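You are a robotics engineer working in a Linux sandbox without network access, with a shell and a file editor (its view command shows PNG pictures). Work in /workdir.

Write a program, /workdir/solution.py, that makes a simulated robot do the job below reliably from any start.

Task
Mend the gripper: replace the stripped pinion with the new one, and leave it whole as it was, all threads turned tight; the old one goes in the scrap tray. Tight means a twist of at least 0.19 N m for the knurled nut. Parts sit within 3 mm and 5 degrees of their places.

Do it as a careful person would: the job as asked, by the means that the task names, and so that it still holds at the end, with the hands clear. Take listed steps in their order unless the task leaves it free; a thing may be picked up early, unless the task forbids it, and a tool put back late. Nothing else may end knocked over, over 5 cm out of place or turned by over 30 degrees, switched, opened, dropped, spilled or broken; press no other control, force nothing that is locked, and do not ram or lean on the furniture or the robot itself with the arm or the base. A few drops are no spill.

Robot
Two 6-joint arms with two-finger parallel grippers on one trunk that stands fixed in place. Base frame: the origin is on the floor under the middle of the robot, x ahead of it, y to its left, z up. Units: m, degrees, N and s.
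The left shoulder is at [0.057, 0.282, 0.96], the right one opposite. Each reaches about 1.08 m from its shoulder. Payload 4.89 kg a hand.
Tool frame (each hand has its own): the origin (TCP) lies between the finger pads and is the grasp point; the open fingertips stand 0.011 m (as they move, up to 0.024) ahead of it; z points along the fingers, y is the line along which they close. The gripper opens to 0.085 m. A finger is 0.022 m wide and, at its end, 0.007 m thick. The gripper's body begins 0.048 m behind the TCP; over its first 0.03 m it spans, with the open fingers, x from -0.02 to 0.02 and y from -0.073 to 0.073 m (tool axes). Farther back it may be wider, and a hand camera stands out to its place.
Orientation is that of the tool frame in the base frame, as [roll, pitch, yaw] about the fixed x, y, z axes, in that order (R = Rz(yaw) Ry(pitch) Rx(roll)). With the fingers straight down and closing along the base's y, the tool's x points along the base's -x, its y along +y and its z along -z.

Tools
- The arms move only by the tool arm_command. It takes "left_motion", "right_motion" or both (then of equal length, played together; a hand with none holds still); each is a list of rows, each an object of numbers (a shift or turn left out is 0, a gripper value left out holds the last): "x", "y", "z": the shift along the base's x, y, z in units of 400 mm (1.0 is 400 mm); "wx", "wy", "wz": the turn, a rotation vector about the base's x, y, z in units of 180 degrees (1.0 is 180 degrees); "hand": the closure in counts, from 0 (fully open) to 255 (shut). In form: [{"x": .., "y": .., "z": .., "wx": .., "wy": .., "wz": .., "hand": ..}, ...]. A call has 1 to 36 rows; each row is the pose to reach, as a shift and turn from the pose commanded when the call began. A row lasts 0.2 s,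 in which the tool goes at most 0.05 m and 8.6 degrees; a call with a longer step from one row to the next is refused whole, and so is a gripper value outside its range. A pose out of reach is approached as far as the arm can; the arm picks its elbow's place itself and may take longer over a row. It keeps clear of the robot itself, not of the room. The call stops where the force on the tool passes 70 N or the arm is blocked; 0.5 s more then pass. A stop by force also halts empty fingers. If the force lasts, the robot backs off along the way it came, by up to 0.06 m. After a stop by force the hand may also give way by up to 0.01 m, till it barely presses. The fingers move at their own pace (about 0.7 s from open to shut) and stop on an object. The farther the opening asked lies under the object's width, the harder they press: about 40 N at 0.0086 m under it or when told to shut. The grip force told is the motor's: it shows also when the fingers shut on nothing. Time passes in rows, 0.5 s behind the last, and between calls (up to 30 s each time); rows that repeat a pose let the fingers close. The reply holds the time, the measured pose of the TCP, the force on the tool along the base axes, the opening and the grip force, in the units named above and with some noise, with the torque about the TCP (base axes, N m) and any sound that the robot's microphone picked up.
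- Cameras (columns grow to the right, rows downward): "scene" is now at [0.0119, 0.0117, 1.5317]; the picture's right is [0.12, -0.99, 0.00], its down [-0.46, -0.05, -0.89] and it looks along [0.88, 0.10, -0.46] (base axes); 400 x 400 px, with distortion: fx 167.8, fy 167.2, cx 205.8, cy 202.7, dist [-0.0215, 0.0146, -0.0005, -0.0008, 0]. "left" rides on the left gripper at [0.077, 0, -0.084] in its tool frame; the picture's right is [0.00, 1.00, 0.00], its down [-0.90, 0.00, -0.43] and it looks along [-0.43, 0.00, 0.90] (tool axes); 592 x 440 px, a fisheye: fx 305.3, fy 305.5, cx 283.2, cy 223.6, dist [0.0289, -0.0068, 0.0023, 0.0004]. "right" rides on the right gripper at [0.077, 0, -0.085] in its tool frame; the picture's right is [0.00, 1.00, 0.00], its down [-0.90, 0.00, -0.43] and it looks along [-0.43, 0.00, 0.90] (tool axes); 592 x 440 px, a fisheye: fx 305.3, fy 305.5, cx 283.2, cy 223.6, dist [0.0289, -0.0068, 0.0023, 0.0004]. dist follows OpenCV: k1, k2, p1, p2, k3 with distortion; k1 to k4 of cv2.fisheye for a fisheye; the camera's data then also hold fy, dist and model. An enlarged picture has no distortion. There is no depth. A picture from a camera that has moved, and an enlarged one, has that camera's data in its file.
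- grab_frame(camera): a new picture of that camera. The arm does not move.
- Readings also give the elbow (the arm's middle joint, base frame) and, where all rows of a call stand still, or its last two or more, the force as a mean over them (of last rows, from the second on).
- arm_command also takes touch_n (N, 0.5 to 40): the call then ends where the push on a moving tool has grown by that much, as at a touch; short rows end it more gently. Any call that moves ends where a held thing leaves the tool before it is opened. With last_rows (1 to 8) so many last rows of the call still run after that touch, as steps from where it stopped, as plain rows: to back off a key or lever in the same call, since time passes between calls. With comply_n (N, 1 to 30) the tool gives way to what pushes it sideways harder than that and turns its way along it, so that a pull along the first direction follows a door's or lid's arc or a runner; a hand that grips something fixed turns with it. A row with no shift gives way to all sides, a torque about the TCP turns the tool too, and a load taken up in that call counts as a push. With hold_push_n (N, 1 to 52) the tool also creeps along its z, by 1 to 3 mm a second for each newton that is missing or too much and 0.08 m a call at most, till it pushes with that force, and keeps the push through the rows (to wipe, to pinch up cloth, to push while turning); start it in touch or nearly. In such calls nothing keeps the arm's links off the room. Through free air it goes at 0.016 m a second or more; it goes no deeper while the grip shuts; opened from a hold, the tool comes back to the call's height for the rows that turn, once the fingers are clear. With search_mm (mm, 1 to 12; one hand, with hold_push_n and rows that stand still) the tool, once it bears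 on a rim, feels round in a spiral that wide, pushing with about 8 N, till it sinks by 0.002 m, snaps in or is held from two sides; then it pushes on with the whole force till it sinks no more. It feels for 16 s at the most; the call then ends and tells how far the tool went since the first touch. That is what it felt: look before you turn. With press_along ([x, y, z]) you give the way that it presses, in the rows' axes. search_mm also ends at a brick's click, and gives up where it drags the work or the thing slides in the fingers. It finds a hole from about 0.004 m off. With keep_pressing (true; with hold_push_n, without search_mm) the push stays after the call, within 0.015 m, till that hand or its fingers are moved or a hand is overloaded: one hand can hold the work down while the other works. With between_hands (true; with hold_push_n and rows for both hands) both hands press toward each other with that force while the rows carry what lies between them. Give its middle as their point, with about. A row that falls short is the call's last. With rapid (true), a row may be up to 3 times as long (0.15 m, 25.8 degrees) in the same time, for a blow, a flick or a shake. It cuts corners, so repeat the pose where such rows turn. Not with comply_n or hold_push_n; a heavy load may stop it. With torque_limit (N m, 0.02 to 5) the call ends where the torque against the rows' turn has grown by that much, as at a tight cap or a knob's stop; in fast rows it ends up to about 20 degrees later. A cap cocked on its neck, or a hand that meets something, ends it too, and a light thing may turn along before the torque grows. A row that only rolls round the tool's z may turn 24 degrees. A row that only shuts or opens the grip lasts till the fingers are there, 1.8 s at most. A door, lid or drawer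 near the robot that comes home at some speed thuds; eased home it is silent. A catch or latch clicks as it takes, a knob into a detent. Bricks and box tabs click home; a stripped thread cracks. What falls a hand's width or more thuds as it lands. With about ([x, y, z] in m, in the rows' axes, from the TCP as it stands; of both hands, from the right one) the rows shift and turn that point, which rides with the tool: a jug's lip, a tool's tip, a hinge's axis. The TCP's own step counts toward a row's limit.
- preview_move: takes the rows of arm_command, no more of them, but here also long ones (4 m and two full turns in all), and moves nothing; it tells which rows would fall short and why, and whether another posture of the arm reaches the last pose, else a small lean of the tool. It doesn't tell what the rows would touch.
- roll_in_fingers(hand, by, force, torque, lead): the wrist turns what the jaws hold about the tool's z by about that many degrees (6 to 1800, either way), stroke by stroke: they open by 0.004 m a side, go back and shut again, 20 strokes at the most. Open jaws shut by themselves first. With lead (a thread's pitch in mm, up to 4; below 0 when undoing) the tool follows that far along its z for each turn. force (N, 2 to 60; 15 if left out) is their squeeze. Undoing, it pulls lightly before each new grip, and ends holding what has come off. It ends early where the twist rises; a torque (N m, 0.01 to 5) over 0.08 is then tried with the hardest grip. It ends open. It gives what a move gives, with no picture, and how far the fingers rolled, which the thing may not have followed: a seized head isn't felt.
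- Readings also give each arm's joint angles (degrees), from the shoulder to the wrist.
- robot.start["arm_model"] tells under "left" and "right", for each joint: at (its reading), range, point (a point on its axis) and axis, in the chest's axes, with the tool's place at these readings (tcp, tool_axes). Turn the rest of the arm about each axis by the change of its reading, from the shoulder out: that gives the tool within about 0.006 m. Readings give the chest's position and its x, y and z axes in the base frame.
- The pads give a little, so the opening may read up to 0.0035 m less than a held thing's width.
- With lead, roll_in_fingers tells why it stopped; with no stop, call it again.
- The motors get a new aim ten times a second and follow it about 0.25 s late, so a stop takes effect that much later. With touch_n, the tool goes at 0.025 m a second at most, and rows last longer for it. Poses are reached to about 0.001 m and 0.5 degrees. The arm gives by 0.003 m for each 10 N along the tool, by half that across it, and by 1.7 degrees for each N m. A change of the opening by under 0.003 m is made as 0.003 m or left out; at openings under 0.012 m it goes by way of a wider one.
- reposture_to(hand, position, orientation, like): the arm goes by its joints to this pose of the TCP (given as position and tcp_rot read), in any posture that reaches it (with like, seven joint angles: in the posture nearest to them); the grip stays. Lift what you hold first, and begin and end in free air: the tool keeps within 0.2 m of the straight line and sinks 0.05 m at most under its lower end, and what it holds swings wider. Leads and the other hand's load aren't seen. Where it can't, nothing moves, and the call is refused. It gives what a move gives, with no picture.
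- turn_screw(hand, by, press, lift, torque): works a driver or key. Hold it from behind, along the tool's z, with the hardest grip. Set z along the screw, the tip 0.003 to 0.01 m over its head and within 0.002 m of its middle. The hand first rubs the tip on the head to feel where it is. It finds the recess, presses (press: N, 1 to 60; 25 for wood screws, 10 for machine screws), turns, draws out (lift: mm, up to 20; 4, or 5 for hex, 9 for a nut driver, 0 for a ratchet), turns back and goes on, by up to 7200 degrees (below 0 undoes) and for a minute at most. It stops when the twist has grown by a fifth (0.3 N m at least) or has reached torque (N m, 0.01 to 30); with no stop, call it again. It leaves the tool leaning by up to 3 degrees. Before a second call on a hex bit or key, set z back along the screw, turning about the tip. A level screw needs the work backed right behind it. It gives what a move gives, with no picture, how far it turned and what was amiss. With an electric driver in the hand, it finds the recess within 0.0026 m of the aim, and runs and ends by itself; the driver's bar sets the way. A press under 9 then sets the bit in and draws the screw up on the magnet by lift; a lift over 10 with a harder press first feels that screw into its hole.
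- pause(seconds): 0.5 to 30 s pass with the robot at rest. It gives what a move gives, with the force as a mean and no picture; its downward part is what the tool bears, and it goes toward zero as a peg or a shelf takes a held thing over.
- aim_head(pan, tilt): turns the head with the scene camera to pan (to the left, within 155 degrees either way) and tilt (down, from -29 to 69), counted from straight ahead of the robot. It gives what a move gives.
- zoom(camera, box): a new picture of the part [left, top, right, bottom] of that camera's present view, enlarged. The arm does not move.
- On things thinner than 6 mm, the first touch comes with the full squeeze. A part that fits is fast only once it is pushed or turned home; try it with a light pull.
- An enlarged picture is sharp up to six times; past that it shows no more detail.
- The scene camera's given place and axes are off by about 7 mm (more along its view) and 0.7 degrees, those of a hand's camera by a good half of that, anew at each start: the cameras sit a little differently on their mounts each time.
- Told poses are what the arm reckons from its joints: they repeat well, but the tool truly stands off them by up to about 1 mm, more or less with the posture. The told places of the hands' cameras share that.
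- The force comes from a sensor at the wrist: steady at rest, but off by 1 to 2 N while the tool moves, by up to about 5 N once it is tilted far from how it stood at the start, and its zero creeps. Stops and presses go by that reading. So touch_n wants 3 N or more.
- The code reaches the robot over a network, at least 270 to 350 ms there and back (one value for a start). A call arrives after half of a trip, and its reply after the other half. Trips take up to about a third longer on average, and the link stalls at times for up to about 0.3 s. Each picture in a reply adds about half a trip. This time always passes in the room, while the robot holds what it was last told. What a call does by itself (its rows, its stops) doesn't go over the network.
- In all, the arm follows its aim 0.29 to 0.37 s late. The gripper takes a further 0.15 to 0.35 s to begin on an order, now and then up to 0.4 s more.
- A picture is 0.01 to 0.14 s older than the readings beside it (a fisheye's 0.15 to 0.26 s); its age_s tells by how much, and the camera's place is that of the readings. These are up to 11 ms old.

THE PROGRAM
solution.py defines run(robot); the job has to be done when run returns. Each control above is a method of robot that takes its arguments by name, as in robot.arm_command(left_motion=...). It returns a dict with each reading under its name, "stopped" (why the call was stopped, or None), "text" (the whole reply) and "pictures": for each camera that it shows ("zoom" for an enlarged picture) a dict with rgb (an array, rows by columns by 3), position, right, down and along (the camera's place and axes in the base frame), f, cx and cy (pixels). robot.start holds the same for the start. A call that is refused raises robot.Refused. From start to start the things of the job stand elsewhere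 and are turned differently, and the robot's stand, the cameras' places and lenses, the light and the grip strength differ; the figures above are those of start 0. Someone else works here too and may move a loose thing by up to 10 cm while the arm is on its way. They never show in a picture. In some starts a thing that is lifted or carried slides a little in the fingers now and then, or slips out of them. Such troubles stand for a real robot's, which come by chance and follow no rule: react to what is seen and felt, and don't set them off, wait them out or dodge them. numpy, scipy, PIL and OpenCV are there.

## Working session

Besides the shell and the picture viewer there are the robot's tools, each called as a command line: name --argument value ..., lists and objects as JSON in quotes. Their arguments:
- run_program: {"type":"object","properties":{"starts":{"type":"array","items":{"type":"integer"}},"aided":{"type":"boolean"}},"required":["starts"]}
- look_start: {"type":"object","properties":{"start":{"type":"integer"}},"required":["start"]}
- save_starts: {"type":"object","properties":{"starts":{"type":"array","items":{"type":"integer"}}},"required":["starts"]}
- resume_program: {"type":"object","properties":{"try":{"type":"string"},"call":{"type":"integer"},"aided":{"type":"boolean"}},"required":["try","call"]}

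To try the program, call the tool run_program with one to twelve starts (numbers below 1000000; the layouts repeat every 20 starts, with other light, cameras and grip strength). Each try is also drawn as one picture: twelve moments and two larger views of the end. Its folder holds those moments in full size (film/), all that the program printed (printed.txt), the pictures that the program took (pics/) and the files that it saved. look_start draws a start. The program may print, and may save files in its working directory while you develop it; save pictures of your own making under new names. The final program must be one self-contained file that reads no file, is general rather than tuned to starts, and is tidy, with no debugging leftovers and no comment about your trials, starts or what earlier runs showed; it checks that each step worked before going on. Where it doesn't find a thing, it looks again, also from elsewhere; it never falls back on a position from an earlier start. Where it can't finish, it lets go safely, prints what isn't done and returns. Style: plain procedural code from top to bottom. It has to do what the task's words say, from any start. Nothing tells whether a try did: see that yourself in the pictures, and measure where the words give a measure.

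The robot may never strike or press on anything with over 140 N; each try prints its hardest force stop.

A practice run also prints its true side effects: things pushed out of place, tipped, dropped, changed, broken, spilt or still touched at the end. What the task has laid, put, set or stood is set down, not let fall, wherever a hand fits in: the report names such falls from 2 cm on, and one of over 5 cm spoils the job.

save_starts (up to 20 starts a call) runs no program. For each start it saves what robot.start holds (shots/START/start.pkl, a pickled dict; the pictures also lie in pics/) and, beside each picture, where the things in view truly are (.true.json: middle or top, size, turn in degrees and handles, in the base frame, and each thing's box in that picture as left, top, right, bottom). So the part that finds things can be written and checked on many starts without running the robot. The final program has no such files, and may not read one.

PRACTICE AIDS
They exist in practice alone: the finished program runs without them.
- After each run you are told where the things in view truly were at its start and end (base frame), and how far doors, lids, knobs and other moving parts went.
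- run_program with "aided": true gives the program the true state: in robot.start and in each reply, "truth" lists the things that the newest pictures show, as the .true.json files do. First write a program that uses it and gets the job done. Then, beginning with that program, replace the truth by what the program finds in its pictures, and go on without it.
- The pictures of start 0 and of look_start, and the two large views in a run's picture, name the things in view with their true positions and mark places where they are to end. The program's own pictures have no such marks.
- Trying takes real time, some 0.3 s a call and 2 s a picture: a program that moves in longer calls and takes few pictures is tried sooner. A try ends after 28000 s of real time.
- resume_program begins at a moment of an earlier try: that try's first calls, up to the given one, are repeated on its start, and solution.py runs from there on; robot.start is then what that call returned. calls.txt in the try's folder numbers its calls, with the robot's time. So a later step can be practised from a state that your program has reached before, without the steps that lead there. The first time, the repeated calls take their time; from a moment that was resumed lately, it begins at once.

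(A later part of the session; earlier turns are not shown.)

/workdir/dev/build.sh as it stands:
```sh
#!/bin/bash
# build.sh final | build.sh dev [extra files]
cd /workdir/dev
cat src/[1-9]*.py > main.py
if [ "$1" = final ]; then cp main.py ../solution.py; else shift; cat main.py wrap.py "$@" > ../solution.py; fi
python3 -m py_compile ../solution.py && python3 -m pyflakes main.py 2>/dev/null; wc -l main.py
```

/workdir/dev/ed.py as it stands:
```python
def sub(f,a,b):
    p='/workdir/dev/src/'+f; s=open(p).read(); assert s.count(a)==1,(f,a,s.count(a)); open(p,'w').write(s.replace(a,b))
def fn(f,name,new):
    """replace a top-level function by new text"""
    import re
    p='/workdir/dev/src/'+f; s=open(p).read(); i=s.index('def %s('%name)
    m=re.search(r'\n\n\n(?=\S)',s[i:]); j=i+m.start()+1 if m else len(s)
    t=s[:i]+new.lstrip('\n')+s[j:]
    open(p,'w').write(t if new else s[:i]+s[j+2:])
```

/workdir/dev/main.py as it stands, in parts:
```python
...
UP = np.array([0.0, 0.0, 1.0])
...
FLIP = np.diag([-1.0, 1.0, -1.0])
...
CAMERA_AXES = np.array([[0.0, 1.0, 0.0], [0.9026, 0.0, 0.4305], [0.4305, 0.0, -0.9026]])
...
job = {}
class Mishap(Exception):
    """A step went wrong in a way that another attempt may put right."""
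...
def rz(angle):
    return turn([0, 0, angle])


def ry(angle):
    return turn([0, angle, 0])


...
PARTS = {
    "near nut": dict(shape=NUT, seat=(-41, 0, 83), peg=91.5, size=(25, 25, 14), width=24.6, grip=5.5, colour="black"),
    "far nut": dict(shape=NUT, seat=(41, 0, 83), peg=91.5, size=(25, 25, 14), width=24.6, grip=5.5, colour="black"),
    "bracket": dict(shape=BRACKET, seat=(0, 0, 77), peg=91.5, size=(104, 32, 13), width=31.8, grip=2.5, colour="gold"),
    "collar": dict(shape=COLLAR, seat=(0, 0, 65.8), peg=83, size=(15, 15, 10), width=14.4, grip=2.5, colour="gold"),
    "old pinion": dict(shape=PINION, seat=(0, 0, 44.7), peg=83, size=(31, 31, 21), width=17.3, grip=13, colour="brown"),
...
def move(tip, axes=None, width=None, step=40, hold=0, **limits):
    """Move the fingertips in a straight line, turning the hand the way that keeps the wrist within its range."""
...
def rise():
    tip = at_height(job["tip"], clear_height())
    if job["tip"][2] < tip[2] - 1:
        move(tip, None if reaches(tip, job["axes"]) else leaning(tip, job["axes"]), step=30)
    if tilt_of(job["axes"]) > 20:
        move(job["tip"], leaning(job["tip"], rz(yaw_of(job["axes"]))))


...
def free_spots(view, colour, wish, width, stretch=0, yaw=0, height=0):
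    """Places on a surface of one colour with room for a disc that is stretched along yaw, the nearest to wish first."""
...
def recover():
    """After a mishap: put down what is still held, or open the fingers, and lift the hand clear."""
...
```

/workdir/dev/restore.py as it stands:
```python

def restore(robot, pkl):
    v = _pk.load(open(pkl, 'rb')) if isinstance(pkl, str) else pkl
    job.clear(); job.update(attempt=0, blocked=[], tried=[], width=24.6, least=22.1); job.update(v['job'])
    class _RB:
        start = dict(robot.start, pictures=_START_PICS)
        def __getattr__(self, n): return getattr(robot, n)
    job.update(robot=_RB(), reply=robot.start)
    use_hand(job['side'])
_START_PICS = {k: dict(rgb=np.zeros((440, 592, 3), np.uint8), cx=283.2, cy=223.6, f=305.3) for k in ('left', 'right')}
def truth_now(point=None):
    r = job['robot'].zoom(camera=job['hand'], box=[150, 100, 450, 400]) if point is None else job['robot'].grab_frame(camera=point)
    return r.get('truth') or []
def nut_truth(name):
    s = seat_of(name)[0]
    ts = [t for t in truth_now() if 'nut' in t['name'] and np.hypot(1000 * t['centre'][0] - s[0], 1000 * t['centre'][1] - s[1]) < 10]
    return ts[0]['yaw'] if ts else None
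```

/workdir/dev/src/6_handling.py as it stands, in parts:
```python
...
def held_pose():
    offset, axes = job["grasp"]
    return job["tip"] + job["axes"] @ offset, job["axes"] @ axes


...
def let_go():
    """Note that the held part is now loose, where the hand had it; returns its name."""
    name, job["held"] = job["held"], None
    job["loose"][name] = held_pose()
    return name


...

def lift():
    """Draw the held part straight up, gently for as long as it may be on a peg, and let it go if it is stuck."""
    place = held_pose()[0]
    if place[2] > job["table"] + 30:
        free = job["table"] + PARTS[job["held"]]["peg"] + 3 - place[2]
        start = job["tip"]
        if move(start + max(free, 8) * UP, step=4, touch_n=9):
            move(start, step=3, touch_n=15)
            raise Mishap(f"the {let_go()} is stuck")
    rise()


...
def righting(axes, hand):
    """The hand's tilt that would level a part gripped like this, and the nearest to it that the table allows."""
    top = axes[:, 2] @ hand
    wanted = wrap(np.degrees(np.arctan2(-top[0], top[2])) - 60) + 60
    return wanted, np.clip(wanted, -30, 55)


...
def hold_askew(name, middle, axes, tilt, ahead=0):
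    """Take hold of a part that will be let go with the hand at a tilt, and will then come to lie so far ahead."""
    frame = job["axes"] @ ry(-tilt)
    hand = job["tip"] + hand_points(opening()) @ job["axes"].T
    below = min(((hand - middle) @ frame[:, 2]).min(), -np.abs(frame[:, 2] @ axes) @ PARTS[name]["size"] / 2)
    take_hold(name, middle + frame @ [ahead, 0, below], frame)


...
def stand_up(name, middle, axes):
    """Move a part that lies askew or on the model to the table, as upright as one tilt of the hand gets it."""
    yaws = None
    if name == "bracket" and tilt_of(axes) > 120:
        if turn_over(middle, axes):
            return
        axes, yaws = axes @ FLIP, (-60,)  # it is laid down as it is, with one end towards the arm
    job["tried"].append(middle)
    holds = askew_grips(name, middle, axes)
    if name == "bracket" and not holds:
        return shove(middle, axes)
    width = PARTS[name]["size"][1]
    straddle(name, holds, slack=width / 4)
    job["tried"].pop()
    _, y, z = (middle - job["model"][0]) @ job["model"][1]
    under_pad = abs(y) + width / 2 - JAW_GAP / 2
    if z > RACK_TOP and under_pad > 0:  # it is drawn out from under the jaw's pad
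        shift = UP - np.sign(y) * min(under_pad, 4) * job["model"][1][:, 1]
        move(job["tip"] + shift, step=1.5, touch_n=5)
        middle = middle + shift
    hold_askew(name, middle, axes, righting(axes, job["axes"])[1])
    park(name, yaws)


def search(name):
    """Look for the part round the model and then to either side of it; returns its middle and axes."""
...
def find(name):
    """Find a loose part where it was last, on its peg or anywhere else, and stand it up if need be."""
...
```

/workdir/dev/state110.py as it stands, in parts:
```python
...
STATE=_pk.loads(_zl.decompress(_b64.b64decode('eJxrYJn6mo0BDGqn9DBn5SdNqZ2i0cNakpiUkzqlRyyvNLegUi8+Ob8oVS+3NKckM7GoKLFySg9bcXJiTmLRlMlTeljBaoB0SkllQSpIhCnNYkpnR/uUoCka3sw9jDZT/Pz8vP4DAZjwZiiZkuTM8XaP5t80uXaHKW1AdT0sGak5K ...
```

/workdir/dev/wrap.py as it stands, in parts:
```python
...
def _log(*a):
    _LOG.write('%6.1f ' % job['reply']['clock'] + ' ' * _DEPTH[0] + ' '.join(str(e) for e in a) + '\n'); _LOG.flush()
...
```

```bash
cd /workdir; grep -n "judge\|T shaft" runs/046*/log.txt | cut -c1-170 | awk -F: '$1<520' | sed -n 3,30p; cat dev/off.py
```

```text
74: 434.5      T shaft bracket [750, -149, 746] yaw 90.0 tilt 180
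90: 438.8      T shaft bracket [750, -149, 746] yaw 90.0 tilt 180
101: 441.2      T shaft bracket [750, -149, 746] yaw 90.0 tilt 180
112: 443.8      T shaft bracket [750, -149, 746] yaw 90.0 tilt 180
124: 448.5       T shaft bracket [750, -149, 746] yaw 90.0 tilt 180
134: 452.6       T shaft bracket [750, -149, 746] yaw 90.0 tilt 180
144: 456.6       T shaft bracket [750, -149, 746] yaw 90.0 tilt 180
150: 456.6    < judge((v007_examine,v008_examine,v009_examine),bracket,[756.88,-145.72,746.3]) = (0.287,[749.86,-147.62,753.7],R(0.0,178.5))
171: 486.9       T shaft bracket [767, 1, 873] yaw 90.0 tilt 178
199: 521.9    < judge((v014_examine,v015_examine,v016_examine),bracket,[727.36,90.35,746.3]) = (0.268,[720.99,88.58,757.35],R(61.5,173.0))
245: 582.0    < judge((v021_examine,v022_examine,v023_examine),bracket,[721.38,96.36,746.3]) = (0.29,[715.48,93.16,749.7],R(135.0,180.0))
266: 617.6        T shaft bracket [747, 1, 948] yaw -90.0 tilt 135
289: 636.4      T shaft bracket [743, -147, 746] yaw -90.0 tilt 0
300: 638.9      T shaft bracket [743, -147, 746] yaw -90.0 tilt 0
311: 641.3      T shaft bracket [743, -147, 746] yaw -90.0 tilt 0
323: 646.0       T shaft bracket [743, -147, 746] yaw -90.0 tilt 0
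333: 650.1       T shaft bracket [743, -147, 746] yaw -90.0 tilt 0
343: 654.1       T shaft bracket [743, -147, 746] yaw -90.0 tilt 0
349: 654.1    < judge((v028_examine,v029_examine,v030_examine),bracket,[746.88,-143.69,746.3]) = (0.364,[742.58,-146.19,754.1],R(0.0,13.5))
360: 679.8      T shaft bracket [743, -147, 746] yaw -90.0 tilt 0
392: 713.4      T shaft bracket [743, -147, 746] yaw -90.0 tilt 0
403: 715.9      T shaft bracket [743, -147, 746] yaw -90.0 tilt 0
414: 718.3      T shaft bracket [743, -147, 746] yaw -90.0 tilt 0
427: 722.9       T shaft bracket [743, -147, 746] yaw -90.0 tilt 0
438: 726.9       T shaft bracket [743, -147, 746] yaw -90.0 tilt 0
449: 731.0       T shaft bracket [743, -147, 746] yaw -90.0 tilt 0
455: 731.0    < judge((v035_examine,v036_examine,v037_examine),collar,[739.19,8.32,744.8]) = (0.147,[734.39,6.22,766.0],R(-5.5,90.0))
464: 737.4       T shaft bracket [743, -147, 746] yaw -90.0 tilt 0
import glob, pickle, sys, os
D=os.path.dirname(os.path.abspath(__file__))
for _f in sorted(glob.glob(D+'/src/[1-9]*.py')): exec(compile(open(_f).read(),_f,'exec'))
GS={0:(877,50),1:(777,50),7:(827,-50),13:(877,-100)}
def old(f):
    p=pickle.load(open(f[:-4]+'.pkl','rb')); rgb=cv2.imread(f[:-4]+'.png')[:,:,::-1].copy()
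    t,R=p['tool']; s=int(f.split('start')[1].split('/')[0])
    v={'rgb':rgb,'told f':p['f'],'centre':np.array([p['cx'],p['cy']]),'tip':t*1000+23.6*R[:,2],'hand':R@FLIP,'width':p['width']*1000,'load':(0,0),'cache':{},'truth':p['truth'],'name':f.split('runs/')[1][:-4],'G':np.array([*GS[s],740.]),'s':s}
    return mounted(v,np.zeros(7))
def load(f):
    v=pickle.load(open(f[:-4]+'.pkl','rb')); v['rgb']=cv2.imread(f[:-4]+'.png')[:,:,::-1].copy(); v['cache']={}; v['name']=f.split('runs/')[1][:-4]; return v
def draw(view, edges, up=1):
    im=cv2.resize(view['rgb'][:,:,::-1],None,fx=up,fy=up,interpolation=cv2.INTER_CUBIC).copy()
    uv,n,seen,scale=trace(view,edges); f=match(view,edges,0.5); o=((f[0]-uv)*n).sum(1)
    for p,w,d in zip(uv[seen],f[2][seen],o[seen]):
        good=w>0.2 and abs(d)<max(0.25*scale,1.2)
        cv2.circle(im,tuple(np.round(((p+0.5)*up-0.5)*16).astype(int)),20,(0,255,0) if good else (0,0,255),-1,cv2.LINE_AA,4)
    return im
def sheet(ims,cols,w,out='/tmp/m1.png'):
    ims=[cv2.resize(i,(w,int(w*i.shape[0]/i.shape[1])),interpolation=cv2.INTER_AREA) for i in ims]
    while len(ims)%cols: ims.append(np.zeros_like(ims[0]))
    cv2.imwrite(out,np.vstack([np.hstack(ims[i:i+cols]) for i in range(0,len(ims),cols)]))

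_load=load
def load(f):
    v=_load(f); m=v['job'].get('mount')
    if m is not None and len(m)==7:
        r=CAMERA_AXES.T@m[3:6]; v['job']['mount']=np.r_[m[:3],r[:2],m[6]]
    v['job'].setdefault('tried',[]); return v

import json
def pic(f, width=85.1):
    """a view from a run's pics folder; the hand's pose is rebuilt from the told camera pose"""
    j=json.load(open(f+'.json')); rgb=cv2.imread(f+'.png')[:,:,::-1].copy()
    axes=np.array([j['right'],j['down'],j['along']]); u,_,vt=np.linalg.svd(axes.T@CAMERA_AXES); hand=u@vt
    eye=1000*np.array(j['position'])
    return dict(rgb=rgb,cache={},f=j['f'],centre=np.array([j['cx'],j['cy']]),eye=eye,axes=axes,hand=hand,tip=eye-hand@CAMERA_PLACE,width=width,load=(0,0),name=f,**{'told f':j['f']})
```

```bash
cd /workdir/dev; python3 - <<'E'
import pickle as _pk, base64, zlib
from off import *
exec(open('/workdir/dev/state110.py').read()); j=STATE['job']; m=j['mount']; print(m)
r=CAMERA_AXES.T@m[3:6]; j['mount']=np.r_[m[:3],r[:2],m[6]]; print(j['mount'], r)
b=base64.b64encode(zlib.compress(_pk.dumps({'job':j}))).decode()
open('/workdir/dev/state110c.py','w').write("\nimport base64 as _b64, zlib as _zl\nSTATE=_pk.loads(_zl.decompress(_b64.b64decode(%r)))\n"%b)
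E
./build.sh dev restore.py state110c.py x11.py
```

```text
[-1.45226666 -1.31180078  0.79095508 -0.08012001  0.35547932  0.33123306
 -1.4452517 ]
[-1.45226666 -1.31180078  0.79095508  0.46345146 -0.08012001 -1.4452517 ] [ 0.46345146 -0.08012001 -0.14593712]
1446 main.py
```

resume_program --try "015_start110" --call 163 --aided true

```text
start 110: the program ran to its end; ended at 1275 s after 390 calls; force stops 0; side effects: grip base tipped; grip nut0 on the floor; grip base was pushed out of place; grip base is still touched; picture: runs/047_start110/film.png
truly, at the start (base frame, m): rack jaw middle [0.834, -0.04, 0.817], turned -90.0 degrees; rack jaw middle [0.82, -0.06, 0.817], turned 90.0 degrees; new pinion middle [0.801, -0.249, 0.754], turned -79.0 degrees; shaft bracket middle [0.827, -0.05, 0.823], turned -90.0 degrees; knurled nut middle [0.786, -0.05, 0.83], turned -90.0 degrees; knurled nut middle [0.868, -0.05, 0.83], turned -90.0 degrees; stripped pinion middle [0.827, -0.051, 0.795], turned 0.0 degrees; grip scrap top [0.827, 0.14, 0.744], turned -90.0 degrees; planet gear middle [0.777, -0.367, 0.755], turned -90.0 degrees; motor driver middle [0.772, 0.325, 0.758], turned -90.0 degrees; planet gear middle [0.857, -0.367, 0.755], turned -90.0 degrees; spares tray middle [0.801, -0.249, 0.749], turned -79.0 degrees; range sensor middle [0.842, 0.28, 0.763], turned -90.0 degrees; hand knob middle [0.77, -0.565, 0.758], turned 0.0 degrees; scrap tray middle [0.827, 0.14, 0.749], turned -90.0 degrees; ring gear board middle [0.857, -0.465, 0.744], turned -90.0 degrees
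truly, at the end (base frame, m): rack jaw middle [0.757, -0.091, 0.75], turned -128.0 degrees; rack jaw middle [0.647, 0.022, 0.801], turned 90.0 degrees; new pinion middle [0.801, -0.249, 0.754], turned -79.0 degrees; brass collar middle [0.725, -0.013, 0.745], turned 157.0 degrees; shaft bracket middle [0.738, -0.148, 0.746], turned -90.0 degrees; knurled nut middle [1.126, 0.214, 0.007], turned 122.0 degrees; knurled nut middle [0.728, -0.039, 0.747], turned 110.0 degrees; stripped pinion middle [0.815, 0.13, 0.754], turned -54.0 degrees; grip scrap top [0.827, 0.14, 0.744], turned -90.0 degrees; gripper body middle [0.682, 0.032, 0.804], turned -90.0 degrees; scrap tray middle [0.827, 0.14, 0.749], turned -90.0 degrees; range sensor middle [0.842, 0.28, 0.763], turned -90.0 degrees; motor driver middle [0.772, 0.325, 0.758], turned -90.0 degrees; spares tray middle [0.801, -0.249, 0.749], turned -79.0 degrees; rover wheel middle [0.932, 0.277, 0.756], turned -90.0 degrees; leaflet middle [1.039, -0.087, 0.873], turned -82.0 degrees
bracket (0, 0, -60, None) the bracket slipped out of the fingers
bracket (0, 0, -60, None) ok at 685.1
collar ((-95, -60), 30, 90, 55) ok at 749.3
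near nut ((-100, -95), 45, 90, 55) the fingers missed the near nut
near nut ((-100, -95), 45, 90, 55) something lies where the near nut was to go
e above exception, another exception occurred:

Traceback (most recent call last):
  File "solution.py", line 1563, in run
    for t in TRIALS: trial(*t)
                     ~~~~~^^^^
  File "solution.py", line 1558, in trial
    print(name, a, e); recover()
                       ~~~~~~~^^
  File "solution.py", line 1473, in inner
    try: r = fn(*a, **k)
             ~~^^^^^^^^^
  File "solution.py", line 1360, in recover
    park(job["held"])
    ~~~~^^^^^^^^^^^^^
  File "solution.py", line 1473, in inner
    try: r = fn(*a, **k)
             ~~^^^^^^^^^
  File "solution.py", line 932, in park
    return set_down(place, hand)
  File "solution.py", line 1473, in inner
    try: r = fn(*a, **k)
             ~~^^^^^^^^^
  File "solution.py", line 909, in set_down
    raise Mishap(f"something lies where the {name} was to go")
<run_path>.Mishap: something lies where the near nut was to go
```

```bash
cd /workdir; cat > dev/lg.sh <<'E'
#!/bin/bash
# lg.sh run from to
cut -c1-${4:-190} /workdir/runs/$1*/log.txt | awk -v a=$2 -v b=$3 '$1>=a && $1<=b' | grep -v 'LOOK\|locate\|floor_under\|has_colour\|> examine\|< examine\|\. travel \|\. rise \|free_spots.*\[\]\|< usable\|T rack' | awk '/   T /{k=$3$4$5$6$7$8$9$10$11; if(k in s) next; s[k]=1} {print}'
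E
chmod +x dev/lg.sh; dev/lg.sh 047 456 690 170 | head -70
```

```text
 457.2       T new pinion [801, -249, 754] yaw -79.0 tilt 0
 457.2       T brass collar [731, 8, 745] yaw 180.0 tilt 0
 457.2       T shaft bracket [748, -147, 746] yaw 90.0 tilt 180
 457.2       T knurled nut [729, -94, 747] yaw 92.0 tilt 0
 457.2       T knurled nut [729, -40, 747] yaw 110.0 tilt 0
 457.2       T stripped pinion [815, 130, 754] yaw -54.0 tilt 0
 457.2       T gripper body [827, -50, 785] yaw -90.0 tilt 0
 457.2    < judge((v007_examine,v008_examine,v009_examine),bracket,[748.87,-147.7,746.3]) = (0.458,[748.46,-146.19,746.13],R(146.6,174.8))
 457.2  < search = ([748.46,-146.19,746.13],R(146.6,174.8))
 457.2  > stand_up(bracket,[748.46,-146.19,746.13],R(146.6,174.8))
 457.2   > turn_over([748.46,-146.19,746.13],R(146.6,174.8))
 457.2   < turn_over = False
 457.2   > straddle(bracket,(([748.46,-146.19,741.8],R(0.0,0.0),32),([712.46,-146.19,741.8],R(0.0,0.0),32),([720.28,-146.19,747.3],R(0.0,30.0),32),([700.46,-146.19,741.8]
 481.1    . straddle 12 [748.2, -146.1, 763.7] e [-0.2, 0.1, -0.1] R(0.1,0.1) j6 -11 F [-0.9, 0.3, 0.1] Tz -0.01 w 42.2 g 0.0  
 483.2    . straddle 6 [748.2, -146.1, 741.5] e [-0.2, 0.1, -0.3] R(0.1,0.1) j6 -11 F [-1.3, 0.3, 0.2] Tz -0.01 w 42.2 g 0.2  
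 485.1    . squeeze 2 [748.2, -146.2, 741.6] e [-0.2, -0.0, -0.2] R(0.1,0.1) j6 -11 F [-1.34, -0.07, 0.27] Tz -0.01 w 31.9 g 37.8  
 487.1   > park(bracket,(-60))
 489.0       T shaft bracket [767, 1, 880] yaw 90.0 tilt 178
 489.0    < free_spots(v010_park,table,[752.28,50.29,739.8],72,..6) = arr(90, 3)
 489.0    > set_down([719.35,82.36,739.8],R(59.9,1.5))
 498.3     . set_down 13 [719.4, 82.0, 746.8] e [0.1, -0.2, -0.5] R(60.1,1.6) j6 32 F [-1.0, -0.2, 0.2] Tz 0.0 w 31.9 g 37.5  
 500.2     . set_down 7 [719.4, 82.1, 742.2] e [0.1, -0.1, 3.9] R(60.1,1.6) j6 32 F [-1.1, 0.2, 0.9] Tz -0.01 w 31.9 g 38.0 stopped in row 6 (right hand): the force on th
 501.8     . set_down 1 [719.4, 82.1, 742.2] e [0.0, 0.0, 0.0] R(60.1,1.6) j6 32 F [-1.13, 0.37, 0.54] Tz 0.0 w 42.2 g 0.1  
 503.3     . set_down 3 [719.3, 82.9, 767.6] e [-0.4, 0.2, 0.4] R(60.1,1.6) j6 32 F [-1.2, 0.2, -0.6] Tz -0.01 w 42.2 g 0.1  
 503.3  > search(bracket)
 507.8      T shaft bracket [720, 82, 746] yaw 150.0 tilt 180
 512.7   < patches((v011_search,v012_search,v013_search),bracket,[719.35,82.36,739.8]) = ([721.35,84.36,746.3],[731.29,56.34,796.3])
 525.6    < judge((v014_examine,v015_examine,v016_examine),bracket,[721.35,84.36,746.3]) = (0.507,[719.82,81.84,746.71],R(-120.0,176.5))
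 525.6  < search = ([719.82,81.84,746.71],R(-120.0,176.5))
 525.6  > stand_up(bracket,[719.82,81.84,746.71],R(-120.0,176.5))
 525.6   > turn_over([719.82,81.84,746.71],R(-120.0,176.5))
 525.6    > straddle(bracket,(([700.82,48.94,750.21],R(-120.0,45.0),32))){'slack': '4'}
 548.1     . straddle 11 [700.2, 49.5, 772.7] e [-0.6, 0.6, 0.5] R(-119.7,45.2) j6 -146 F [1.9, -0.2, -2.5] Tz 0.2 w 42.2 g 0.0  
 550.2     . straddle 6 [700.3, 49.4, 750.0] e [-0.5, 0.5, -0.2] R(-119.7,45.1) j6 -146 F [1.9, 0.0, -2.6] Tz 0.19 w 42.2 g 0.1  
 552.7     . squeeze 2 [700.4, 49.4, 750.0] e [-0.5, 0.4, -0.2] R(-119.8,45.1) j6 -146 F [1.85, -0.09, -2.54] Tz 0.2 w 31.9 g 37.2  
 555.4    . lift 10 [700.0, 49.5, 785.8] e [-0.9, 0.5, -1.2] R(-119.8,45.1) j6 -146 F [1.4, -0.2, -3.2] Tz 0.15 w 23.2 g 0.1 stopped in row 10 (right hand): the held thin
 555.4   ! turn_over the bracket slipped out of the fingers
 555.4  ! stand_up the bracket slipped out of the fingers
 555.4 ! find the bracket slipped out of the fingers
 555.4 > recover()
 556.8  . recover 1 [700.1, 49.5, 785.8] e [0.1, 0.0, 0.0] R(-119.8,45.1) j6 -146 F [1.59, -0.24, -3.42] Tz 0.16 w 33.8 g 0.0  
 560.7 > find(bracket)
 560.7  > search(bracket)
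 562.8   . move 6 [700.2, 49.4, 875.2] e [0.2, -0.0, 0.4] R(0.4,0.1) j6 -26 F [-0.6, -0.5, -0.1] Tz -0.02 w 33.8 g 0.1  
 565.4      T shaft bracket [717, 78, 746] yaw 150.0 tilt 180
 570.3   < patches((v017_search,v018_search,v019_search),bracket,[739.62,118.86,833.23]) = ([715.33,74.37,746.3],[731.29,56.34,796.3])
 583.1    < judge((v020_examine,v021_examine,v022_examine),bracket,[715.33,74.37,746.3]) = (0.5,[717.0,76.96,746.71],R(-120.0,176.5))
 583.1  < search = ([717.0,76.96,746.71],R(-120.0,176.5))
 583.1  > stand_up(bracket,[717.0,76.96,746.71],R(-120.0,176.5))
 583.1   > turn_over([717.0,76.96,746.71],R(-120.0,176.5))
 583.1    > straddle(bracket,(([698.0,44.05,750.21],R(-120.0,45.0),32))){'slack': '4'}
 607.2     . straddle 11 [698.3, 44.2, 772.4] e [0.3, 0.2, 0.2] R(-120.1,45.2) j6 -146 F [1.8, 0.1, -2.8] Tz 0.15 w 42.2 g 0.0  
 609.3     . straddle 6 [698.1, 44.3, 750.0] e [0.1, 0.3, -0.2] R(-120.1,45.2) j6 -146 F [1.9, -0.4, -2.5] Tz 0.19 w 42.2 g 0.2  
 611.9     . squeeze 2 [698.1, 44.3, 750.1] e [0.1, 0.2, -0.1] R(-120.1,45.1) j6 -146 F [1.95, -0.44, -2.47] Tz 0.23 w 31.9 g 37.4  
 614.8    . lift 10 [698.2, 43.5, 787.3] e [0.2, -0.6, 0.3] R(-120.1,45.1) j6 -146 F [1.8, 0.0, -4.0] Tz 0.14 w 31.9 g 37.4  
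 619.3    > park(bracket)
 621.4     . move 6 [697.9, 43.5, 978.6] e [-0.1, -0.5, -0.2] R(-0.4,0.1) j6 -27 F [-0.6, -0.1, -0.2] Tz -0.02 w 31.9 g 37.4  
 623.2        T shaft bracket [745, 0, 947] yaw -90.0 tilt 131
 623.2     < free_spots(v023_park,table,[752.28,50.29,739.8],72,..6) = arr(51, 3)
 623.2     > set_down([736.87,-147.67,739.8],R(-0.1,58.0))
 630.6      . set_down 5 [764.9, -148.1, 832.5] e [-0.0, -0.4, 0.1] R(-0.4,58.0) j6 -9 F [0.0, -0.1, -4.5] Tz 0.06 w 31.9 g 37.9  
 632.9      . set_down 7 [765.2, -148.1, 826.4] e [0.3, -0.4, 3.0] R(-0.4,58.1) j6 -9 F [1.0, 0.1, -3.2] Tz 0.06 w 31.9 g 37.1 stopped in row 7 (right hand): the force on
 634.4      . set_down 1 [765.2, -148.1, 826.4] e [0.0, 0.0, 0.0] R(-0.4,58.1) j6 -9 F [0.58, 0.21, -3.59] Tz 0.03 w 42.9 g 0.0  
 636.5      . set_down 6 [705.6, -148.0, 863.7] e [-0.2, -0.0, 0.2] R(-0.4,58.1) j6 -10 F [0.6, 0.5, -4.1] Tz -0.02 w 42.9 g 0.2  
 636.5   < turn_over = True
 636.5  > search(bracket)
 642.0      T shaft bracket [738, -148, 746] yaw -90.0 tilt 0
 646.9   < patches((v024_search,v025_search,v026_search),bracket,[736.87,-147.67,739.8]) = ([740.87,-149.68,746.3],[817.45,134.16,746.3])
 659.9    < judge((v027_examine,v028_examine,v029_examine),bracket,[740.87,-149.68,746.3]) = (0.658,[738.07,-147.78,746.3],R(0.0,0.0))
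 659.9  < search = ([738.07,-147.78,746.3],R(0.0,0.0))
```

```bash
cd /workdir; dev/lg.sh 047 749 1280 190 | head -130
```

```text
 749.3   . inspect 11 [725.3, -6.7, 783.2] e [0.6, 1.0, 0.1] R(89.6,0.3) j6 68 F [-0.7, -0.2, 0.4] Tz 0.01 w 25.8 g 0.1  
 749.3      T new pinion [801, -249, 754] yaw -79.0 tilt 0
 749.3      T brass collar [725, -13, 745] yaw 157.0 tilt 180
 749.3      T shaft bracket [738, -148, 746] yaw -90.0 tilt 0
 749.3      T knurled nut [729, -94, 747] yaw 92.0 tilt 0
 749.3      T knurled nut [729, -40, 747] yaw 110.0 tilt 0
 749.3      T stripped pinion [815, 130, 754] yaw -54.0 tilt 0
 749.3      T gripper body [835, -53, 785] yaw -86.0 tilt 0
 749.3  < inspect = True
 749.3 THROW near nut ((-100, -95), 45, 90, 55)
 749.3 > pick_up(near nut)
 749.3  > straddle(near nut,(([729.15,-93.91,745.3],R(-0.1,0.0),24.6),([729.15,-93.91,745.3],R(29.9,0.0),24.6),([729.15,-93.91,745.3],R(59.9,0.0),24.6),([729.15,-93.91,745.3],R(-90.1,0.0),24
 760.5   . straddle 11 [729.6, -93.1, 767.2] e [0.4, 0.8, -0.1] R(-0.3,0.5) j6 -16 F [-0.6, 0.0, 0.8] Tz 0.0 w 35.3 g 0.0  
 762.6   . straddle 6 [729.6, -93.0, 745.1] e [0.4, 0.9, -0.2] R(-0.3,0.5) j6 -16 F [-0.8, -0.3, 0.0] Tz 0.01 w 35.3 g 0.1  
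 764.4   . squeeze 2 [729.7, -93.0, 745.3] e [0.5, 0.9, 0.0] R(-0.3,0.5) j6 -16 F [-0.88, -0.14, 0.15] Tz 0.01 w 24.7 g 18.8  
 774.5 . throw 5 [727.3, 46.8, 784.8] e [0.1, 1.5, -0.0] R(-90.1,55.0) j6 -106 F [3.1, -0.8, -1.7] Tz 0.35 w 24.7 g 18.2  
 776.3 . throw 1 [727.2, 46.8, 784.7] e [-0.0, 1.5, -0.1] R(-90.1,54.9) j6 -106 F [3.14, -0.8, -1.72] Tz 0.31 w 59.3 g 0.2  ['heard: thud']
 780.2 > find(near nut)
 780.2  > search(near nut)
 783.7      T knurled nut [1126, 214, 7] yaw 122.0 tilt 0
 788.7   < patches((v038_search,v039_search,v040_search),near nut,[727.27,45.35,839.8]) = ([817.12,-29.84,826.8],[821.01,-79.85,826.8],[803.15,-11.81,816.8],[851.16,-7.91,766.8],..16)
 801.6    < judge((v041_examine,v042_examine,v043_examine),near nut,[817.12,-29.84,826.8]) = (0.137,[815.02,-19.64,810.0],R(178.0,90.3))
 809.2    . move 8 [817.7, -28.6, 885.1] e [0.6, 1.2, 0.3] R(89.7,0.5) j6 71 F [-0.9, 0.0, 0.2] Tz 0.0 w 59.3 g 0.0  
 818.9    < judge((v044_examine,v045_examine,v046_examine),near nut,[821.01,-79.85,826.8]) = (0.0902,[814.01,-82.15,808.2],R(3.4,93.0))
 826.2    . move 8 [821.4, -78.8, 884.4] e [0.4, 1.0, -0.4] R(89.7,0.3) j6 75 F [-0.4, 0.1, -0.3] Tz -0.02 w 59.3 g 0.0  
 836.0    < judge((v047_examine,v048_examine,v049_examine),near nut,[803.15,-11.81,816.8]) = (0.163,[807.75,-9.21,796.6],R(7.9,88.2))
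 843.1    . move 8 [803.7, -10.7, 885.1] e [0.5, 1.1, 0.3] R(89.9,0.4) j6 70 F [-1.0, -0.1, 0.1] Tz -0.02 w 59.3 g 0.0  
 852.6    < judge((v050_examine,v051_examine,v052_examine),near nut,[851.16,-7.91,766.8]) = (0.105,[855.36,-0.91,782.6],R(178.6,95.1))
 864.8   < patches((v053_search,v054_search,v055_search),near nut,[727.27,45.35,839.8]) = ([833.16,-9.87,836.8],[849.17,-1.9,766.8],[827.1,-35.86,806.8],[889.36,88.01,746.8],..10)
 877.6    < judge((v056_examine,v057_examine,v058_examine),near nut,[833.16,-9.87,836.8]) = (0.0276,[826.76,-3.87,848.8],R(88.1,56.6))
 885.0    . move 8 [833.6, -8.3, 885.4] e [0.5, 1.6, 0.6] R(89.8,0.6) j6 71 F [-0.7, 0.0, 0.6] Tz -0.02 w 59.3 g 0.1  
 894.5    < judge((v059_examine,v060_examine,v061_examine),near nut,[849.17,-1.9,766.8]) = (0.0965,[855.07,-3.1,784.2],R(-178.2,95.0))
 900.5    . move 8 [849.5, -1.1, 884.7] e [0.3, 0.8, -0.1] R(89.8,0.4) j6 70 F [-0.6, -0.5, -0.3] Tz -0.03 w 59.3 g 0.0  
 910.1    < judge((v062_examine,v063_examine,v064_examine),near nut,[827.1,-35.86,806.8]) = (0.0358,[816.5,-43.46,801.6],R(-175.0,83.0))
 916.3    . move 8 [827.8, -34.7, 884.7] e [0.7, 1.2, -0.1] R(89.8,0.4) j6 72 F [-0.5, 0.1, 0.1] Tz -0.02 w 59.3 g 0.0  
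 926.5    < judge((v065_examine,v066_examine,v067_examine),near nut,[889.36,88.01,746.8]) = (0.0218,[887.16,100.21,766.0],R(180.0,96.5))
 937.6   < patches((v068_search,v069_search,v070_search),near nut,[727.27,45.35,839.8]) = ([838.97,-99.88,836.8],[821.05,-63.85,816.8],[846.96,-103.9,776.8],[843.2,12.11,796.8],..13)
 951.4    < judge((v071_examine,v072_examine,v073_examine),near nut,[838.97,-99.88,836.8]) = (0.0259,[837.87,-109.28,842.0],R(-84.0,61.5))
 957.4    . move 8 [839.5, -98.8, 885.0] e [0.5, 1.1, 0.2] R(89.8,0.5) j6 76 F [-0.3, -0.4, 0.3] Tz 0.0 w 59.3 g 0.1  
 966.9    < judge((v074_examine,v075_examine,v076_examine),near nut,[821.05,-63.85,816.8]) = (0.0799,[813.05,-72.65,796.8],R(3.3,93.5))
 973.2    . move 8 [821.4, -62.8, 885.0] e [0.4, 1.1, 0.2] R(89.5,0.4) j6 74 F [-0.4, 0.2, 0.4] Tz -0.01 w 59.3 g 0.1  
 982.9    < judge((v077_examine,v078_examine,v079_examine),near nut,[846.96,-103.9,776.8]) = (0.108,[841.36,-102.5,792.6],R(90.0,90.0))
 989.0    . move 8 [847.4, -102.7, 885.0] e [0.4, 1.2, 0.2] R(90.0,0.4) j6 77 F [-0.3, 0.1, 0.0] Tz -0.02 w 59.3 g 0.1  
 998.9    < judge((v080_examine,v081_examine,v082_examine),near nut,[843.2,12.11,796.8]) = (0.0979,[843.7,4.71,778.0],R(-86.4,87.0))
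 998.9  < search = ([807.75,-9.21,796.6],R(7.9,88.2))
 998.9  > stand_up(near nut,[807.75,-9.21,796.6],R(7.9,88.2))
 998.9   > straddle(near nut,(([810.75,-9.06,794.69],R(2.9,0.0),25),([815.74,-8.81,794.69],R(2.9,0.0),25),([805.75,-9.31,794.69],R(2.9,0.0),25))){'slack': '6.25'}
1009.0    . straddle 6 [810.5, -8.5, 816.3] e [-0.2, 0.5, -0.4] R(2.6,0.6) j6 -17 F [-0.2, -0.3, 0.1] Tz 0.0 w 36.1 g 0.1  
1011.1    . straddle 6 [810.9, -8.5, 794.7] e [0.2, 0.5, 0.0] R(2.6,0.6) j6 -17 F [-0.3, -0.5, 0.6] Tz -0.01 w 36.1 g 0.2  
1012.8    . squeeze 2 [810.9, -8.5, 794.8] e [0.2, 0.5, 0.1] R(2.6,0.6) j6 -17 F [-0.27, -0.46, 0.6] Tz 0.0 w 14.1 g 0.1  
1012.8   ! straddle the fingers missed the near nut
1012.8  ! stand_up the fingers missed the near nut
1012.8 ! find the fingers missed the near nut
1012.8 > recover()
1014.1  . recover 1 [810.9, -8.5, 794.9] e [0.2, 0.5, 0.2] R(2.6,0.6) j6 -17 F [-0.27, -0.43, 0.62] Tz -0.01 w 25.1 g 0.1  
1015.7 > find(near nut)
1015.7  > search(near nut)
1022.7   < patches((v083_search,v084_search,v085_search),near nut,[727.27,45.35,839.8]) = ([777.14,-17.76,836.8],[784.98,-95.77,826.8],[821.01,-79.85,826.8],[881.07,-49.97,776.8],..9)
1035.2    < judge((v086_examine,v087_examine,v088_examine),near nut,[777.14,-17.76,836.8]) = (0.0365,[779.04,-21.36,851.8],R(-4.2,63.1))
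1041.3    . move 8 [777.3, -17.1, 884.8] e [0.1, 0.7, 0.0] R(89.7,0.4) j6 70 F [0.0, 0.0, -0.2] Tz -0.01 w 59.3 g 0.1  
1052.8    < judge((v089_examine,v090_examine,v091_examine),near nut,[784.98,-95.77,826.8]) = (0.0613,[784.18,-105.27,829.2],R(6.5,90.1))
1058.9    . move 8 [785.1, -94.9, 885.5] e [0.1, 0.9, 0.7] R(89.7,0.3) j6 75 F [0.0, -0.4, -0.1] Tz -0.01 w 59.3 g 0.0  
1068.5    < judge((v092_examine,v093_examine,v094_examine),near nut,[821.01,-79.85,826.8]) = (0.0788,[814.01,-82.55,809.0],R(3.5,93.0))
1074.4    . move 8 [821.9, -79.1, 884.2] e [0.9, 0.8, -0.6] R(89.9,0.4) j6 75 F [-0.3, -0.2, 0.1] Tz -0.01 w 59.3 g 0.0  
1084.1    < judge((v095_examine,v096_examine,v097_examine),near nut,[881.07,-49.97,776.8]) = (0.106,[879.67,-50.57,775.0],R(1.0,80.0))
1095.5   < patches((v098_search,v099_search,v100_search),near nut,[727.27,45.35,839.8]) = ([827.1,-35.86,806.8],[855.21,14.08,756.8],[841.18,2.11,826.8],[811.04,-67.83,836.8],..13)
1108.3    < judge((v101_examine,v102_examine,v103_examine),near nut,[827.1,-35.86,806.8]) = (0.0353,[816.9,-43.46,799.8],R(-173.7,84.5))
1114.3    . move 8 [827.4, -35.5, 884.9] e [0.3, 0.4, 0.1] R(90.0,0.5) j6 72 F [-0.3, -0.5, 0.3] Tz -0.02 w 59.3 g 0.0  
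1124.0    < judge((v104_examine,v105_examine,v106_examine),near nut,[855.21,14.08,756.8]) = (0.0471,[845.91,15.98,777.6],R(-84.4,70.6))
1130.2    . move 8 [855.4, 15.3, 885.0] e [0.2, 1.2, 0.2] R(89.9,2.6) j6 70 F [0.2, -0.2, -0.2] Tz -0.02 w 59.3 g 0.1  
1139.6    < judge((v107_examine,v108_examine,v109_examine),near nut,[841.18,2.11,826.8]) = (0.0505,[846.78,-2.29,814.8],R(-175.1,88.5))
1146.7    . move 8 [841.6, 2.9, 884.6] e [0.4, 0.8, -0.2] R(89.8,0.5) j6 70 F [0.2, -0.2, -0.5] Tz -0.02 w 59.3 g 0.0  
1156.5    < judge((v110_examine,v111_examine,v112_examine),near nut,[811.04,-67.83,836.8]) = (0.0944,[812.74,-78.63,816.4],R(3.0,91.5))
1168.7   < patches((v113_search,v114_search,v115_search),near nut,[727.27,45.35,839.8]) = ([838.97,-101.88,836.8],[821.05,-63.85,816.8],[852.94,-113.91,766.8],[845.21,14.1,796.8],..14)
1182.5    < judge((v116_examine,v117_examine,v118_examine),near nut,[838.97,-101.88,836.8]) = (0.0697,[836.67,-103.78,827.2],R(-86.5,90.0))
1189.3    . move 8 [839.2, -100.6, 884.5] e [0.3, 1.3, -0.3] R(89.8,0.4) j6 77 F [-0.1, -0.3, -0.2] Tz -0.01 w 59.3 g 0.0  
1199.0    < judge((v119_examine,v120_examine,v121_examine),near nut,[821.05,-63.85,816.8]) = (0.0828,[813.05,-73.05,796.6],R(3.3,93.5))
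1205.9    . move 8 [821.3, -63.1, 885.0] e [0.2, 0.7, 0.2] R(89.9,0.7) j6 74 F [0.2, 0.0, 0.1] Tz -0.01 w 59.3 g 0.0  
1215.5    < judge((v122_examine,v123_examine,v124_examine),near nut,[852.94,-113.91,766.8]) = (0.0893,[858.54,-118.21,772.6],R(94.7,72.0))
1222.2    . move 8 [853.1, -113.0, 885.2] e [0.2, 0.9, 0.4] R(89.9,0.4) j6 78 F [-0.3, 0.0, -0.7] Tz -0.02 w 59.3 g 0.0  
1232.5    < judge((v125_examine,v126_examine,v127_examine),near nut,[845.21,14.1,796.8]) = (0.0441,[849.51,16.4,777.2],R(-83.6,70.1))
1232.5  < search = ([879.67,-50.57,775.0],R(1.0,80.0))
1232.5  > stand_up(near nut,[879.67,-50.57,775.0],R(1.0,80.0))
1232.5   > straddle(near nut,(([882.63,-50.41,769.52],R(3.0,0.0),25),([887.62,-50.15,769.52],R(3.0,0.0),25),([877.63,-50.68,769.52],R(3.0,0.0),25))){'slack': '6.25'}
1244.7    . straddle 9 [882.4, -50.2, 791.8] e [-0.2, 0.2, 0.3] R(2.6,0.4) j6 -13 F [0.0, -0.3, 0.1] Tz 0.01 w 36.1 g 0.0  
1246.8    . straddle 6 [882.9, -50.2, 769.3] e [0.3, 0.2, -0.2] R(2.6,0.4) j6 -13 F [-0.2, -0.2, 0.1] Tz 0.0 w 36.1 g 0.0  
1248.7    . squeeze 2 [882.8, -49.9, 769.8] e [0.2, 0.5, 0.3] R(2.9,0.3) j6 -13 F [-0.36, 0.02, 0.59] Tz 0.13 w 23.9 g 35.8  
1251.5   > park(near nut,None)
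1253.2       T knurled nut [728, -39, 747] yaw 110.0 tilt 0
1253.2       T gripper body [737, -72, 867] yaw -90.0 tilt 70
1253.2    < free_spots(v128_park,table,[732.98,-94.67,739.8],65,..6) = arr(1716, 3)
1253.2    > set_down([704.75,-205.61,739.8],R(-0.1,30.0))
1259.3     . set_down 12 [707.8, -205.7, 851.7] e [-2.2, -0.1, 96.8] R(-0.5,29.8) j6 -8 F [-0.2, -0.5, -21.5] Tz 0.06 w 23.9 g 36.4 stopped in row 4 (right hand): the force on the tool chang
1259.3    ! set_down something lies where the near nut was to go
1259.3   ! park something lies where the near nut was to go
1259.3  ! stand_up something lies where the near nut was to go
1259.3 ! find something lies where the near nut was to go
1259.3 > recover()
1261.5  . lift 2 [709.9, -205.2, 859.0] e [2.1, 0.5, -0.7] R(-0.5,29.8) j6 -8 F [-0.2, -0.3, -22.6] Tz 0.02 w 23.9 g 36.7  
1264.7  > park(near nut)
1267.6      T gripper body [741, -72, 862] yaw -90.0 tilt 69
1267.6   < free_spots(v129_park,table,[732.98,-94.67,739.8],65,..6) = arr(1549, 3)
1267.6   > set_down([699.24,30.4,739.8],R(-0.1,30.0))
1274.4    . set_down 12 [706.6, 31.6, 849.0] e [2.0, 1.2, 94.1] R(-0.2,29.9) j6 -27 F [0.4, 0.6, -19.9] Tz -0.02 w 23.9 g 36.0 stopped in row 4 (right hand): the force on the tool changed by
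1274.4   ! set_down something lies where the near nut was to go
1274.4  ! park something lies where the near nut was to go
1274.4 ! recover something lies where the near nut was to go
1274.4 Traceback (most recent call last):
```

```bash
cd /workdir; awk '$1>=1246 && $1<=1258' runs/047*/log.txt | grep ' \. ' | cut -c1-200; awk '$1>=749 && $1<=750' runs/047*/log.txt | head -0; dev/lg.sh 047 685 750 170 | head -40; grep -h " \. lift" runs/040*/log.txt | awk '{for(i=1;i<=NF;i++) if($i=="F") print $(i+3)}' | tr -d ']' | sort -n | awk '{a[NR]=$1} END{print NR, a[1],a[2],a[3],a[int(NR/2)],a[NR-1],a[NR]}'
```

```text
1246.8    . straddle 6 [882.9, -50.2, 769.3] e [0.3, 0.2, -0.2] R(2.6,0.4) j6 -13 F [-0.2, -0.2, 0.1] Tz 0.0 w 36.1 g 0.0  
1248.7    . squeeze 2 [882.8, -49.9, 769.8] e [0.2, 0.5, 0.3] R(2.9,0.3) j6 -13 F [-0.36, 0.02, 0.59] Tz 0.13 w 23.9 g 35.8  
1251.5   . rise 5 [883.4, -49.8, 901.4] e [0.8, 0.6, 1.6] R(2.8,1.2) j6 -13 F [0.4, 0.4, -20.7] Tz -0.04 w 23.9 g 36.3  
1253.2    . travel 4 [766.3, -72.4, 900.8] e [-0.7, -0.2, 1.0] R(-0.5,0.7) j6 -17 F [-0.3, -0.1, -20.1] Tz -0.02 w 23.9 g 36.7  
1255.5     . travel 4 [707.3, -206.3, 899.6] e [-2.7, -0.7, -0.2] R(-0.6,29.3) j6 -8 F [1.0, 0.1, -22.4] Tz 0.01 w 23.9 g 36.2  
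1257.1     . travel 2 [708.3, -205.8, 875.5] e [-1.7, -0.2, 0.7] R(-0.4,29.5) j6 -8 F [0.3, 0.0, -22.4] Tz 0.02 w 23.9 g 36.0  
 685.1   . inspect 11 [737.8, -147.9, 782.2] e [-0.3, -0.1, -0.1] R(-0.2,0.1) j6 -11 F [-0.6, 0.0, 0.5] Tz 0.01 w 42.9 g 0.0  
 685.1      T new pinion [801, -249, 754] yaw -79.0 tilt 0
 685.1      T brass collar [731, 8, 745] yaw 180.0 tilt 0
 685.1      T shaft bracket [738, -148, 746] yaw -90.0 tilt 0
 685.1      T knurled nut [729, -94, 747] yaw 92.0 tilt 0
 685.1      T knurled nut [729, -40, 747] yaw 110.0 tilt 0
 685.1      T stripped pinion [815, 130, 754] yaw -54.0 tilt 0
 685.1      T gripper body [827, -50, 785] yaw -90.0 tilt 0
 685.1  < inspect = True
 685.1 THROW collar ((-95, -60), 30, 90, 55)
 685.1 > pick_up(collar)
 685.1  > straddle(collar,(([731.17,8.17,742.3],R(-0.1,0.0),14.4),([731.17,8.17,742.3],R(-30.1,0.0),14.4),([731.17,8.17,742.3],R(-60.1,0.0),14.4),([731.17,8.17,742.3],R(7
 695.1   . straddle 12 [730.8, 8.3, 764.3] e [-0.4, 0.2, -0.0] R(-0.2,0.1) j6 -23 F [-1.0, 0.1, 0.3] Tz 0.0 w 25.8 g 0.1  
 697.2   . straddle 6 [730.9, 8.2, 741.9] e [-0.3, 0.1, -0.4] R(-0.2,0.1) j6 -23 F [-0.7, 0.1, 0.3] Tz -0.01 w 25.8 g 0.0  
 699.0   . squeeze 2 [730.9, 8.3, 741.9] e [-0.3, 0.2, -0.4] R(-0.2,0.1) j6 -23 F [-0.74, 0.18, 0.41] Tz -0.02 w 14.8 g 20.8  
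 709.4 . throw 6 [731.7, 9.3, 790.6] e [-0.5, -1.0, 20.8] R(-90.2,54.9) j6 -102 F [-0.6, -2.1, -0.4] Tz 0.05 w 14.4 g 19.3 stopped in row 6 (right hand): the force on the
 712.0 . throw 1 [729.8, 9.9, 791.2] e [-1.9, 0.6, 0.5] R(-91.0,55.0) j6 -104 F [-5.18, -1.11, -2.15] Tz -0.38 w 58.5 g 0.0  
 715.9 > find(collar)
 715.9  > search(collar)
 719.5      T brass collar [725, -13, 745] yaw 157.0 tilt 180
 719.5      T gripper body [835, -53, 785] yaw -86.0 tilt 0
 724.5   < patches((v031_search,v032_search,v033_search),collar,[732.2,10.34,839.8]) = ([725.15,-13.65,744.8],[815.46,138.17,744.8])
 737.5    < judge((v034_examine,v035_examine,v036_examine),collar,[725.15,-13.65,744.8]) = (0.38,[724.75,-12.75,745.6],R(-5.0,3.4))
 737.5  < search = ([724.75,-12.75,745.6],R(-5.0,3.4))
 737.5  > inspect(collar,[724.75,-12.75,740.6],R(-5.0,3.4))
 742.6   . move 8 [725.9, -12.5, 885.2] e [0.8, 1.1, 0.4] R(89.6,0.3) j6 68 F [-0.6, -0.3, 0.2] Tz -0.01 w 59.3 g 0.0  
 749.3   . inspect 11 [725.3, -6.7, 783.2] e [0.6, 1.0, 0.1] R(89.6,0.3) j6 68 F [-0.7, -0.2, 0.4] Tz 0.01 w 25.8 g 0.1  
 749.3  < inspect = True
 749.3 THROW near nut ((-100, -95), 45, 90, 55)
 749.3 > pick_up(near nut)
 749.3  > straddle(near nut,(([729.15,-93.91,745.3],R(-0.1,0.0),24.6),([729.15,-93.91,745.3],R(29.9,0.0),24.6),([729.15,-93.91,745.3],R(59.9,0.0),24.6),([729.15,-93.91,74
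60 -1.3 -1.3 -1.0 -0.4 0.8 0.9
```

```bash
cd /workdir/dev; python3 - <<'E'
from ed import *
fn('6_handling.py','lift','''
def lift():
    """Draw the held part straight up, gently for as long as it may be on a peg, and let it go if it is stuck."""
    height = held_pose()[0][2] - job["table"]
    free = (PARTS[job["held"]]["peg"] + 3 - height) * (height > 30)
    start = job["tip"]
    if move(start + max(free, 8) * UP, step=4, touch_n=9):
        move(start, step=3, touch_n=15)
        raise Mishap(f"the {let_go()} is stuck")
    rise()
''')
sub('6_handling.py','''    job["tried"].pop()
    _, y, z''','''    _, y, z''')
sub('6_handling.py','''    hold_askew(name, middle, axes, righting(axes, job["axes"])[1])
''','''    hold_askew(name, middle, axes, righting(axes, job["axes"])[1])
    job["tried"].pop()
''')
E
cat > x12.py <<'E'
def trial(name, yaw, times=1):
    try:
        if name not in job['loose']: find(name)
        _log('THROW', name, yaw)
        p, a = job['loose'][name]
        stand_up(name, p + PARTS[name]['size'][2] / 2 * UP, rz(yaw) @ ry(90))
        if times > 1:
            m, a = search(name)
            stand_up(name, m, a @ FLIP)
    except Mishap as e:
        print(name, 'throw failed', e); recover(); return
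    for k in range(2):
        try:
            find(name); print(name, 'ok at', job['reply']['clock']); return
        except Mishap as e:
            print(name, e); recover()
    job['loose'].pop(name, None); job['fitted'].discard(name)
def run(robot):
    restore(robot, STATE)
    try:
        for t in TRIALS: trial(*t)
    except Exception:
        _log(_tb.format_exc()); print(_tb.format_exc()[-900:])
TRIALS = [('collar', 90), ('new pinion', 0), ('near nut', 90), ('far nut', -90, 2)]
E
./build.sh dev restore.py state110c.py x12.py
```

```text
1445 main.py
```

resume_program --try "015_start110" --call 163 --aided true

```text
start 110: the program ran to its end; ended at 1099 s after 327 calls; force stops 0; side effects: none; picture: runs/048_start110/film.png
truly, at the start (base frame, m): rack jaw middle [0.834, -0.04, 0.817], turned -90.0 degrees; rack jaw middle [0.82, -0.06, 0.817], turned 90.0 degrees; new pinion middle [0.801, -0.249, 0.754], turned -79.0 degrees; shaft bracket middle [0.827, -0.05, 0.823], turned -90.0 degrees; knurled nut middle [0.786, -0.05, 0.83], turned -90.0 degrees; knurled nut middle [0.868, -0.05, 0.83], turned -90.0 degrees; stripped pinion middle [0.827, -0.051, 0.795], turned 0.0 degrees; grip scrap top [0.827, 0.14, 0.744], turned -90.0 degrees; planet gear middle [0.777, -0.367, 0.755], turned -90.0 degrees; motor driver middle [0.772, 0.325, 0.758], turned -90.0 degrees; planet gear middle [0.857, -0.367, 0.755], turned -90.0 degrees; spares tray middle [0.801, -0.249, 0.749], turned -79.0 degrees; range sensor middle [0.842, 0.28, 0.763], turned -90.0 degrees; hand knob middle [0.77, -0.565, 0.758], turned 0.0 degrees; scrap tray middle [0.827, 0.14, 0.749], turned -90.0 degrees; ring gear board middle [0.857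, -0.465, 0.744], turned -90.0 degrees
truly, at the end (base frame, m): rack jaw middle [0.834, -0.04, 0.817], turned -90.0 degrees; rack jaw middle [0.82, -0.061, 0.817], turned 90.0 degrees; new pinion middle [0.721, -0.212, 0.75], turned -78.0 degrees; brass collar middle [0.713, 0.027, 0.745], turned -171.0 degrees; shaft bracket middle [0.743, -0.152, 0.746], turned -90.0 degrees; knurled nut middle [0.732, -0.075, 0.747], turned 99.0 degrees; knurled nut middle [0.72, 0.129, 0.747], turned -143.0 degrees; stripped pinion middle [0.815, 0.13, 0.754], turned -54.0 degrees; grip scrap top [0.827, 0.14, 0.744], turned -90.0 degrees; scrap tray middle [0.827, 0.14, 0.749], turned -90.0 degrees; range sensor middle [0.842, 0.28, 0.763], turned -90.0 degrees; motor driver middle [0.772, 0.325, 0.758], turned -90.0 degrees; gripper body middle [0.827, -0.05, 0.785], turned -90.0 degrees; rover wheel middle [0.932, 0.277, 0.756], turned -90.0 degrees; control board middle [0.787, 0.395, 0.758], turned -90.0 degrees; beacon middle [0.857, 0.37, 0.762], turned -90.0 degrees
collar ok at 405.9
new pinion ok at 530.2
near nut ok at 581.1
far nut ok at 1098.5
```

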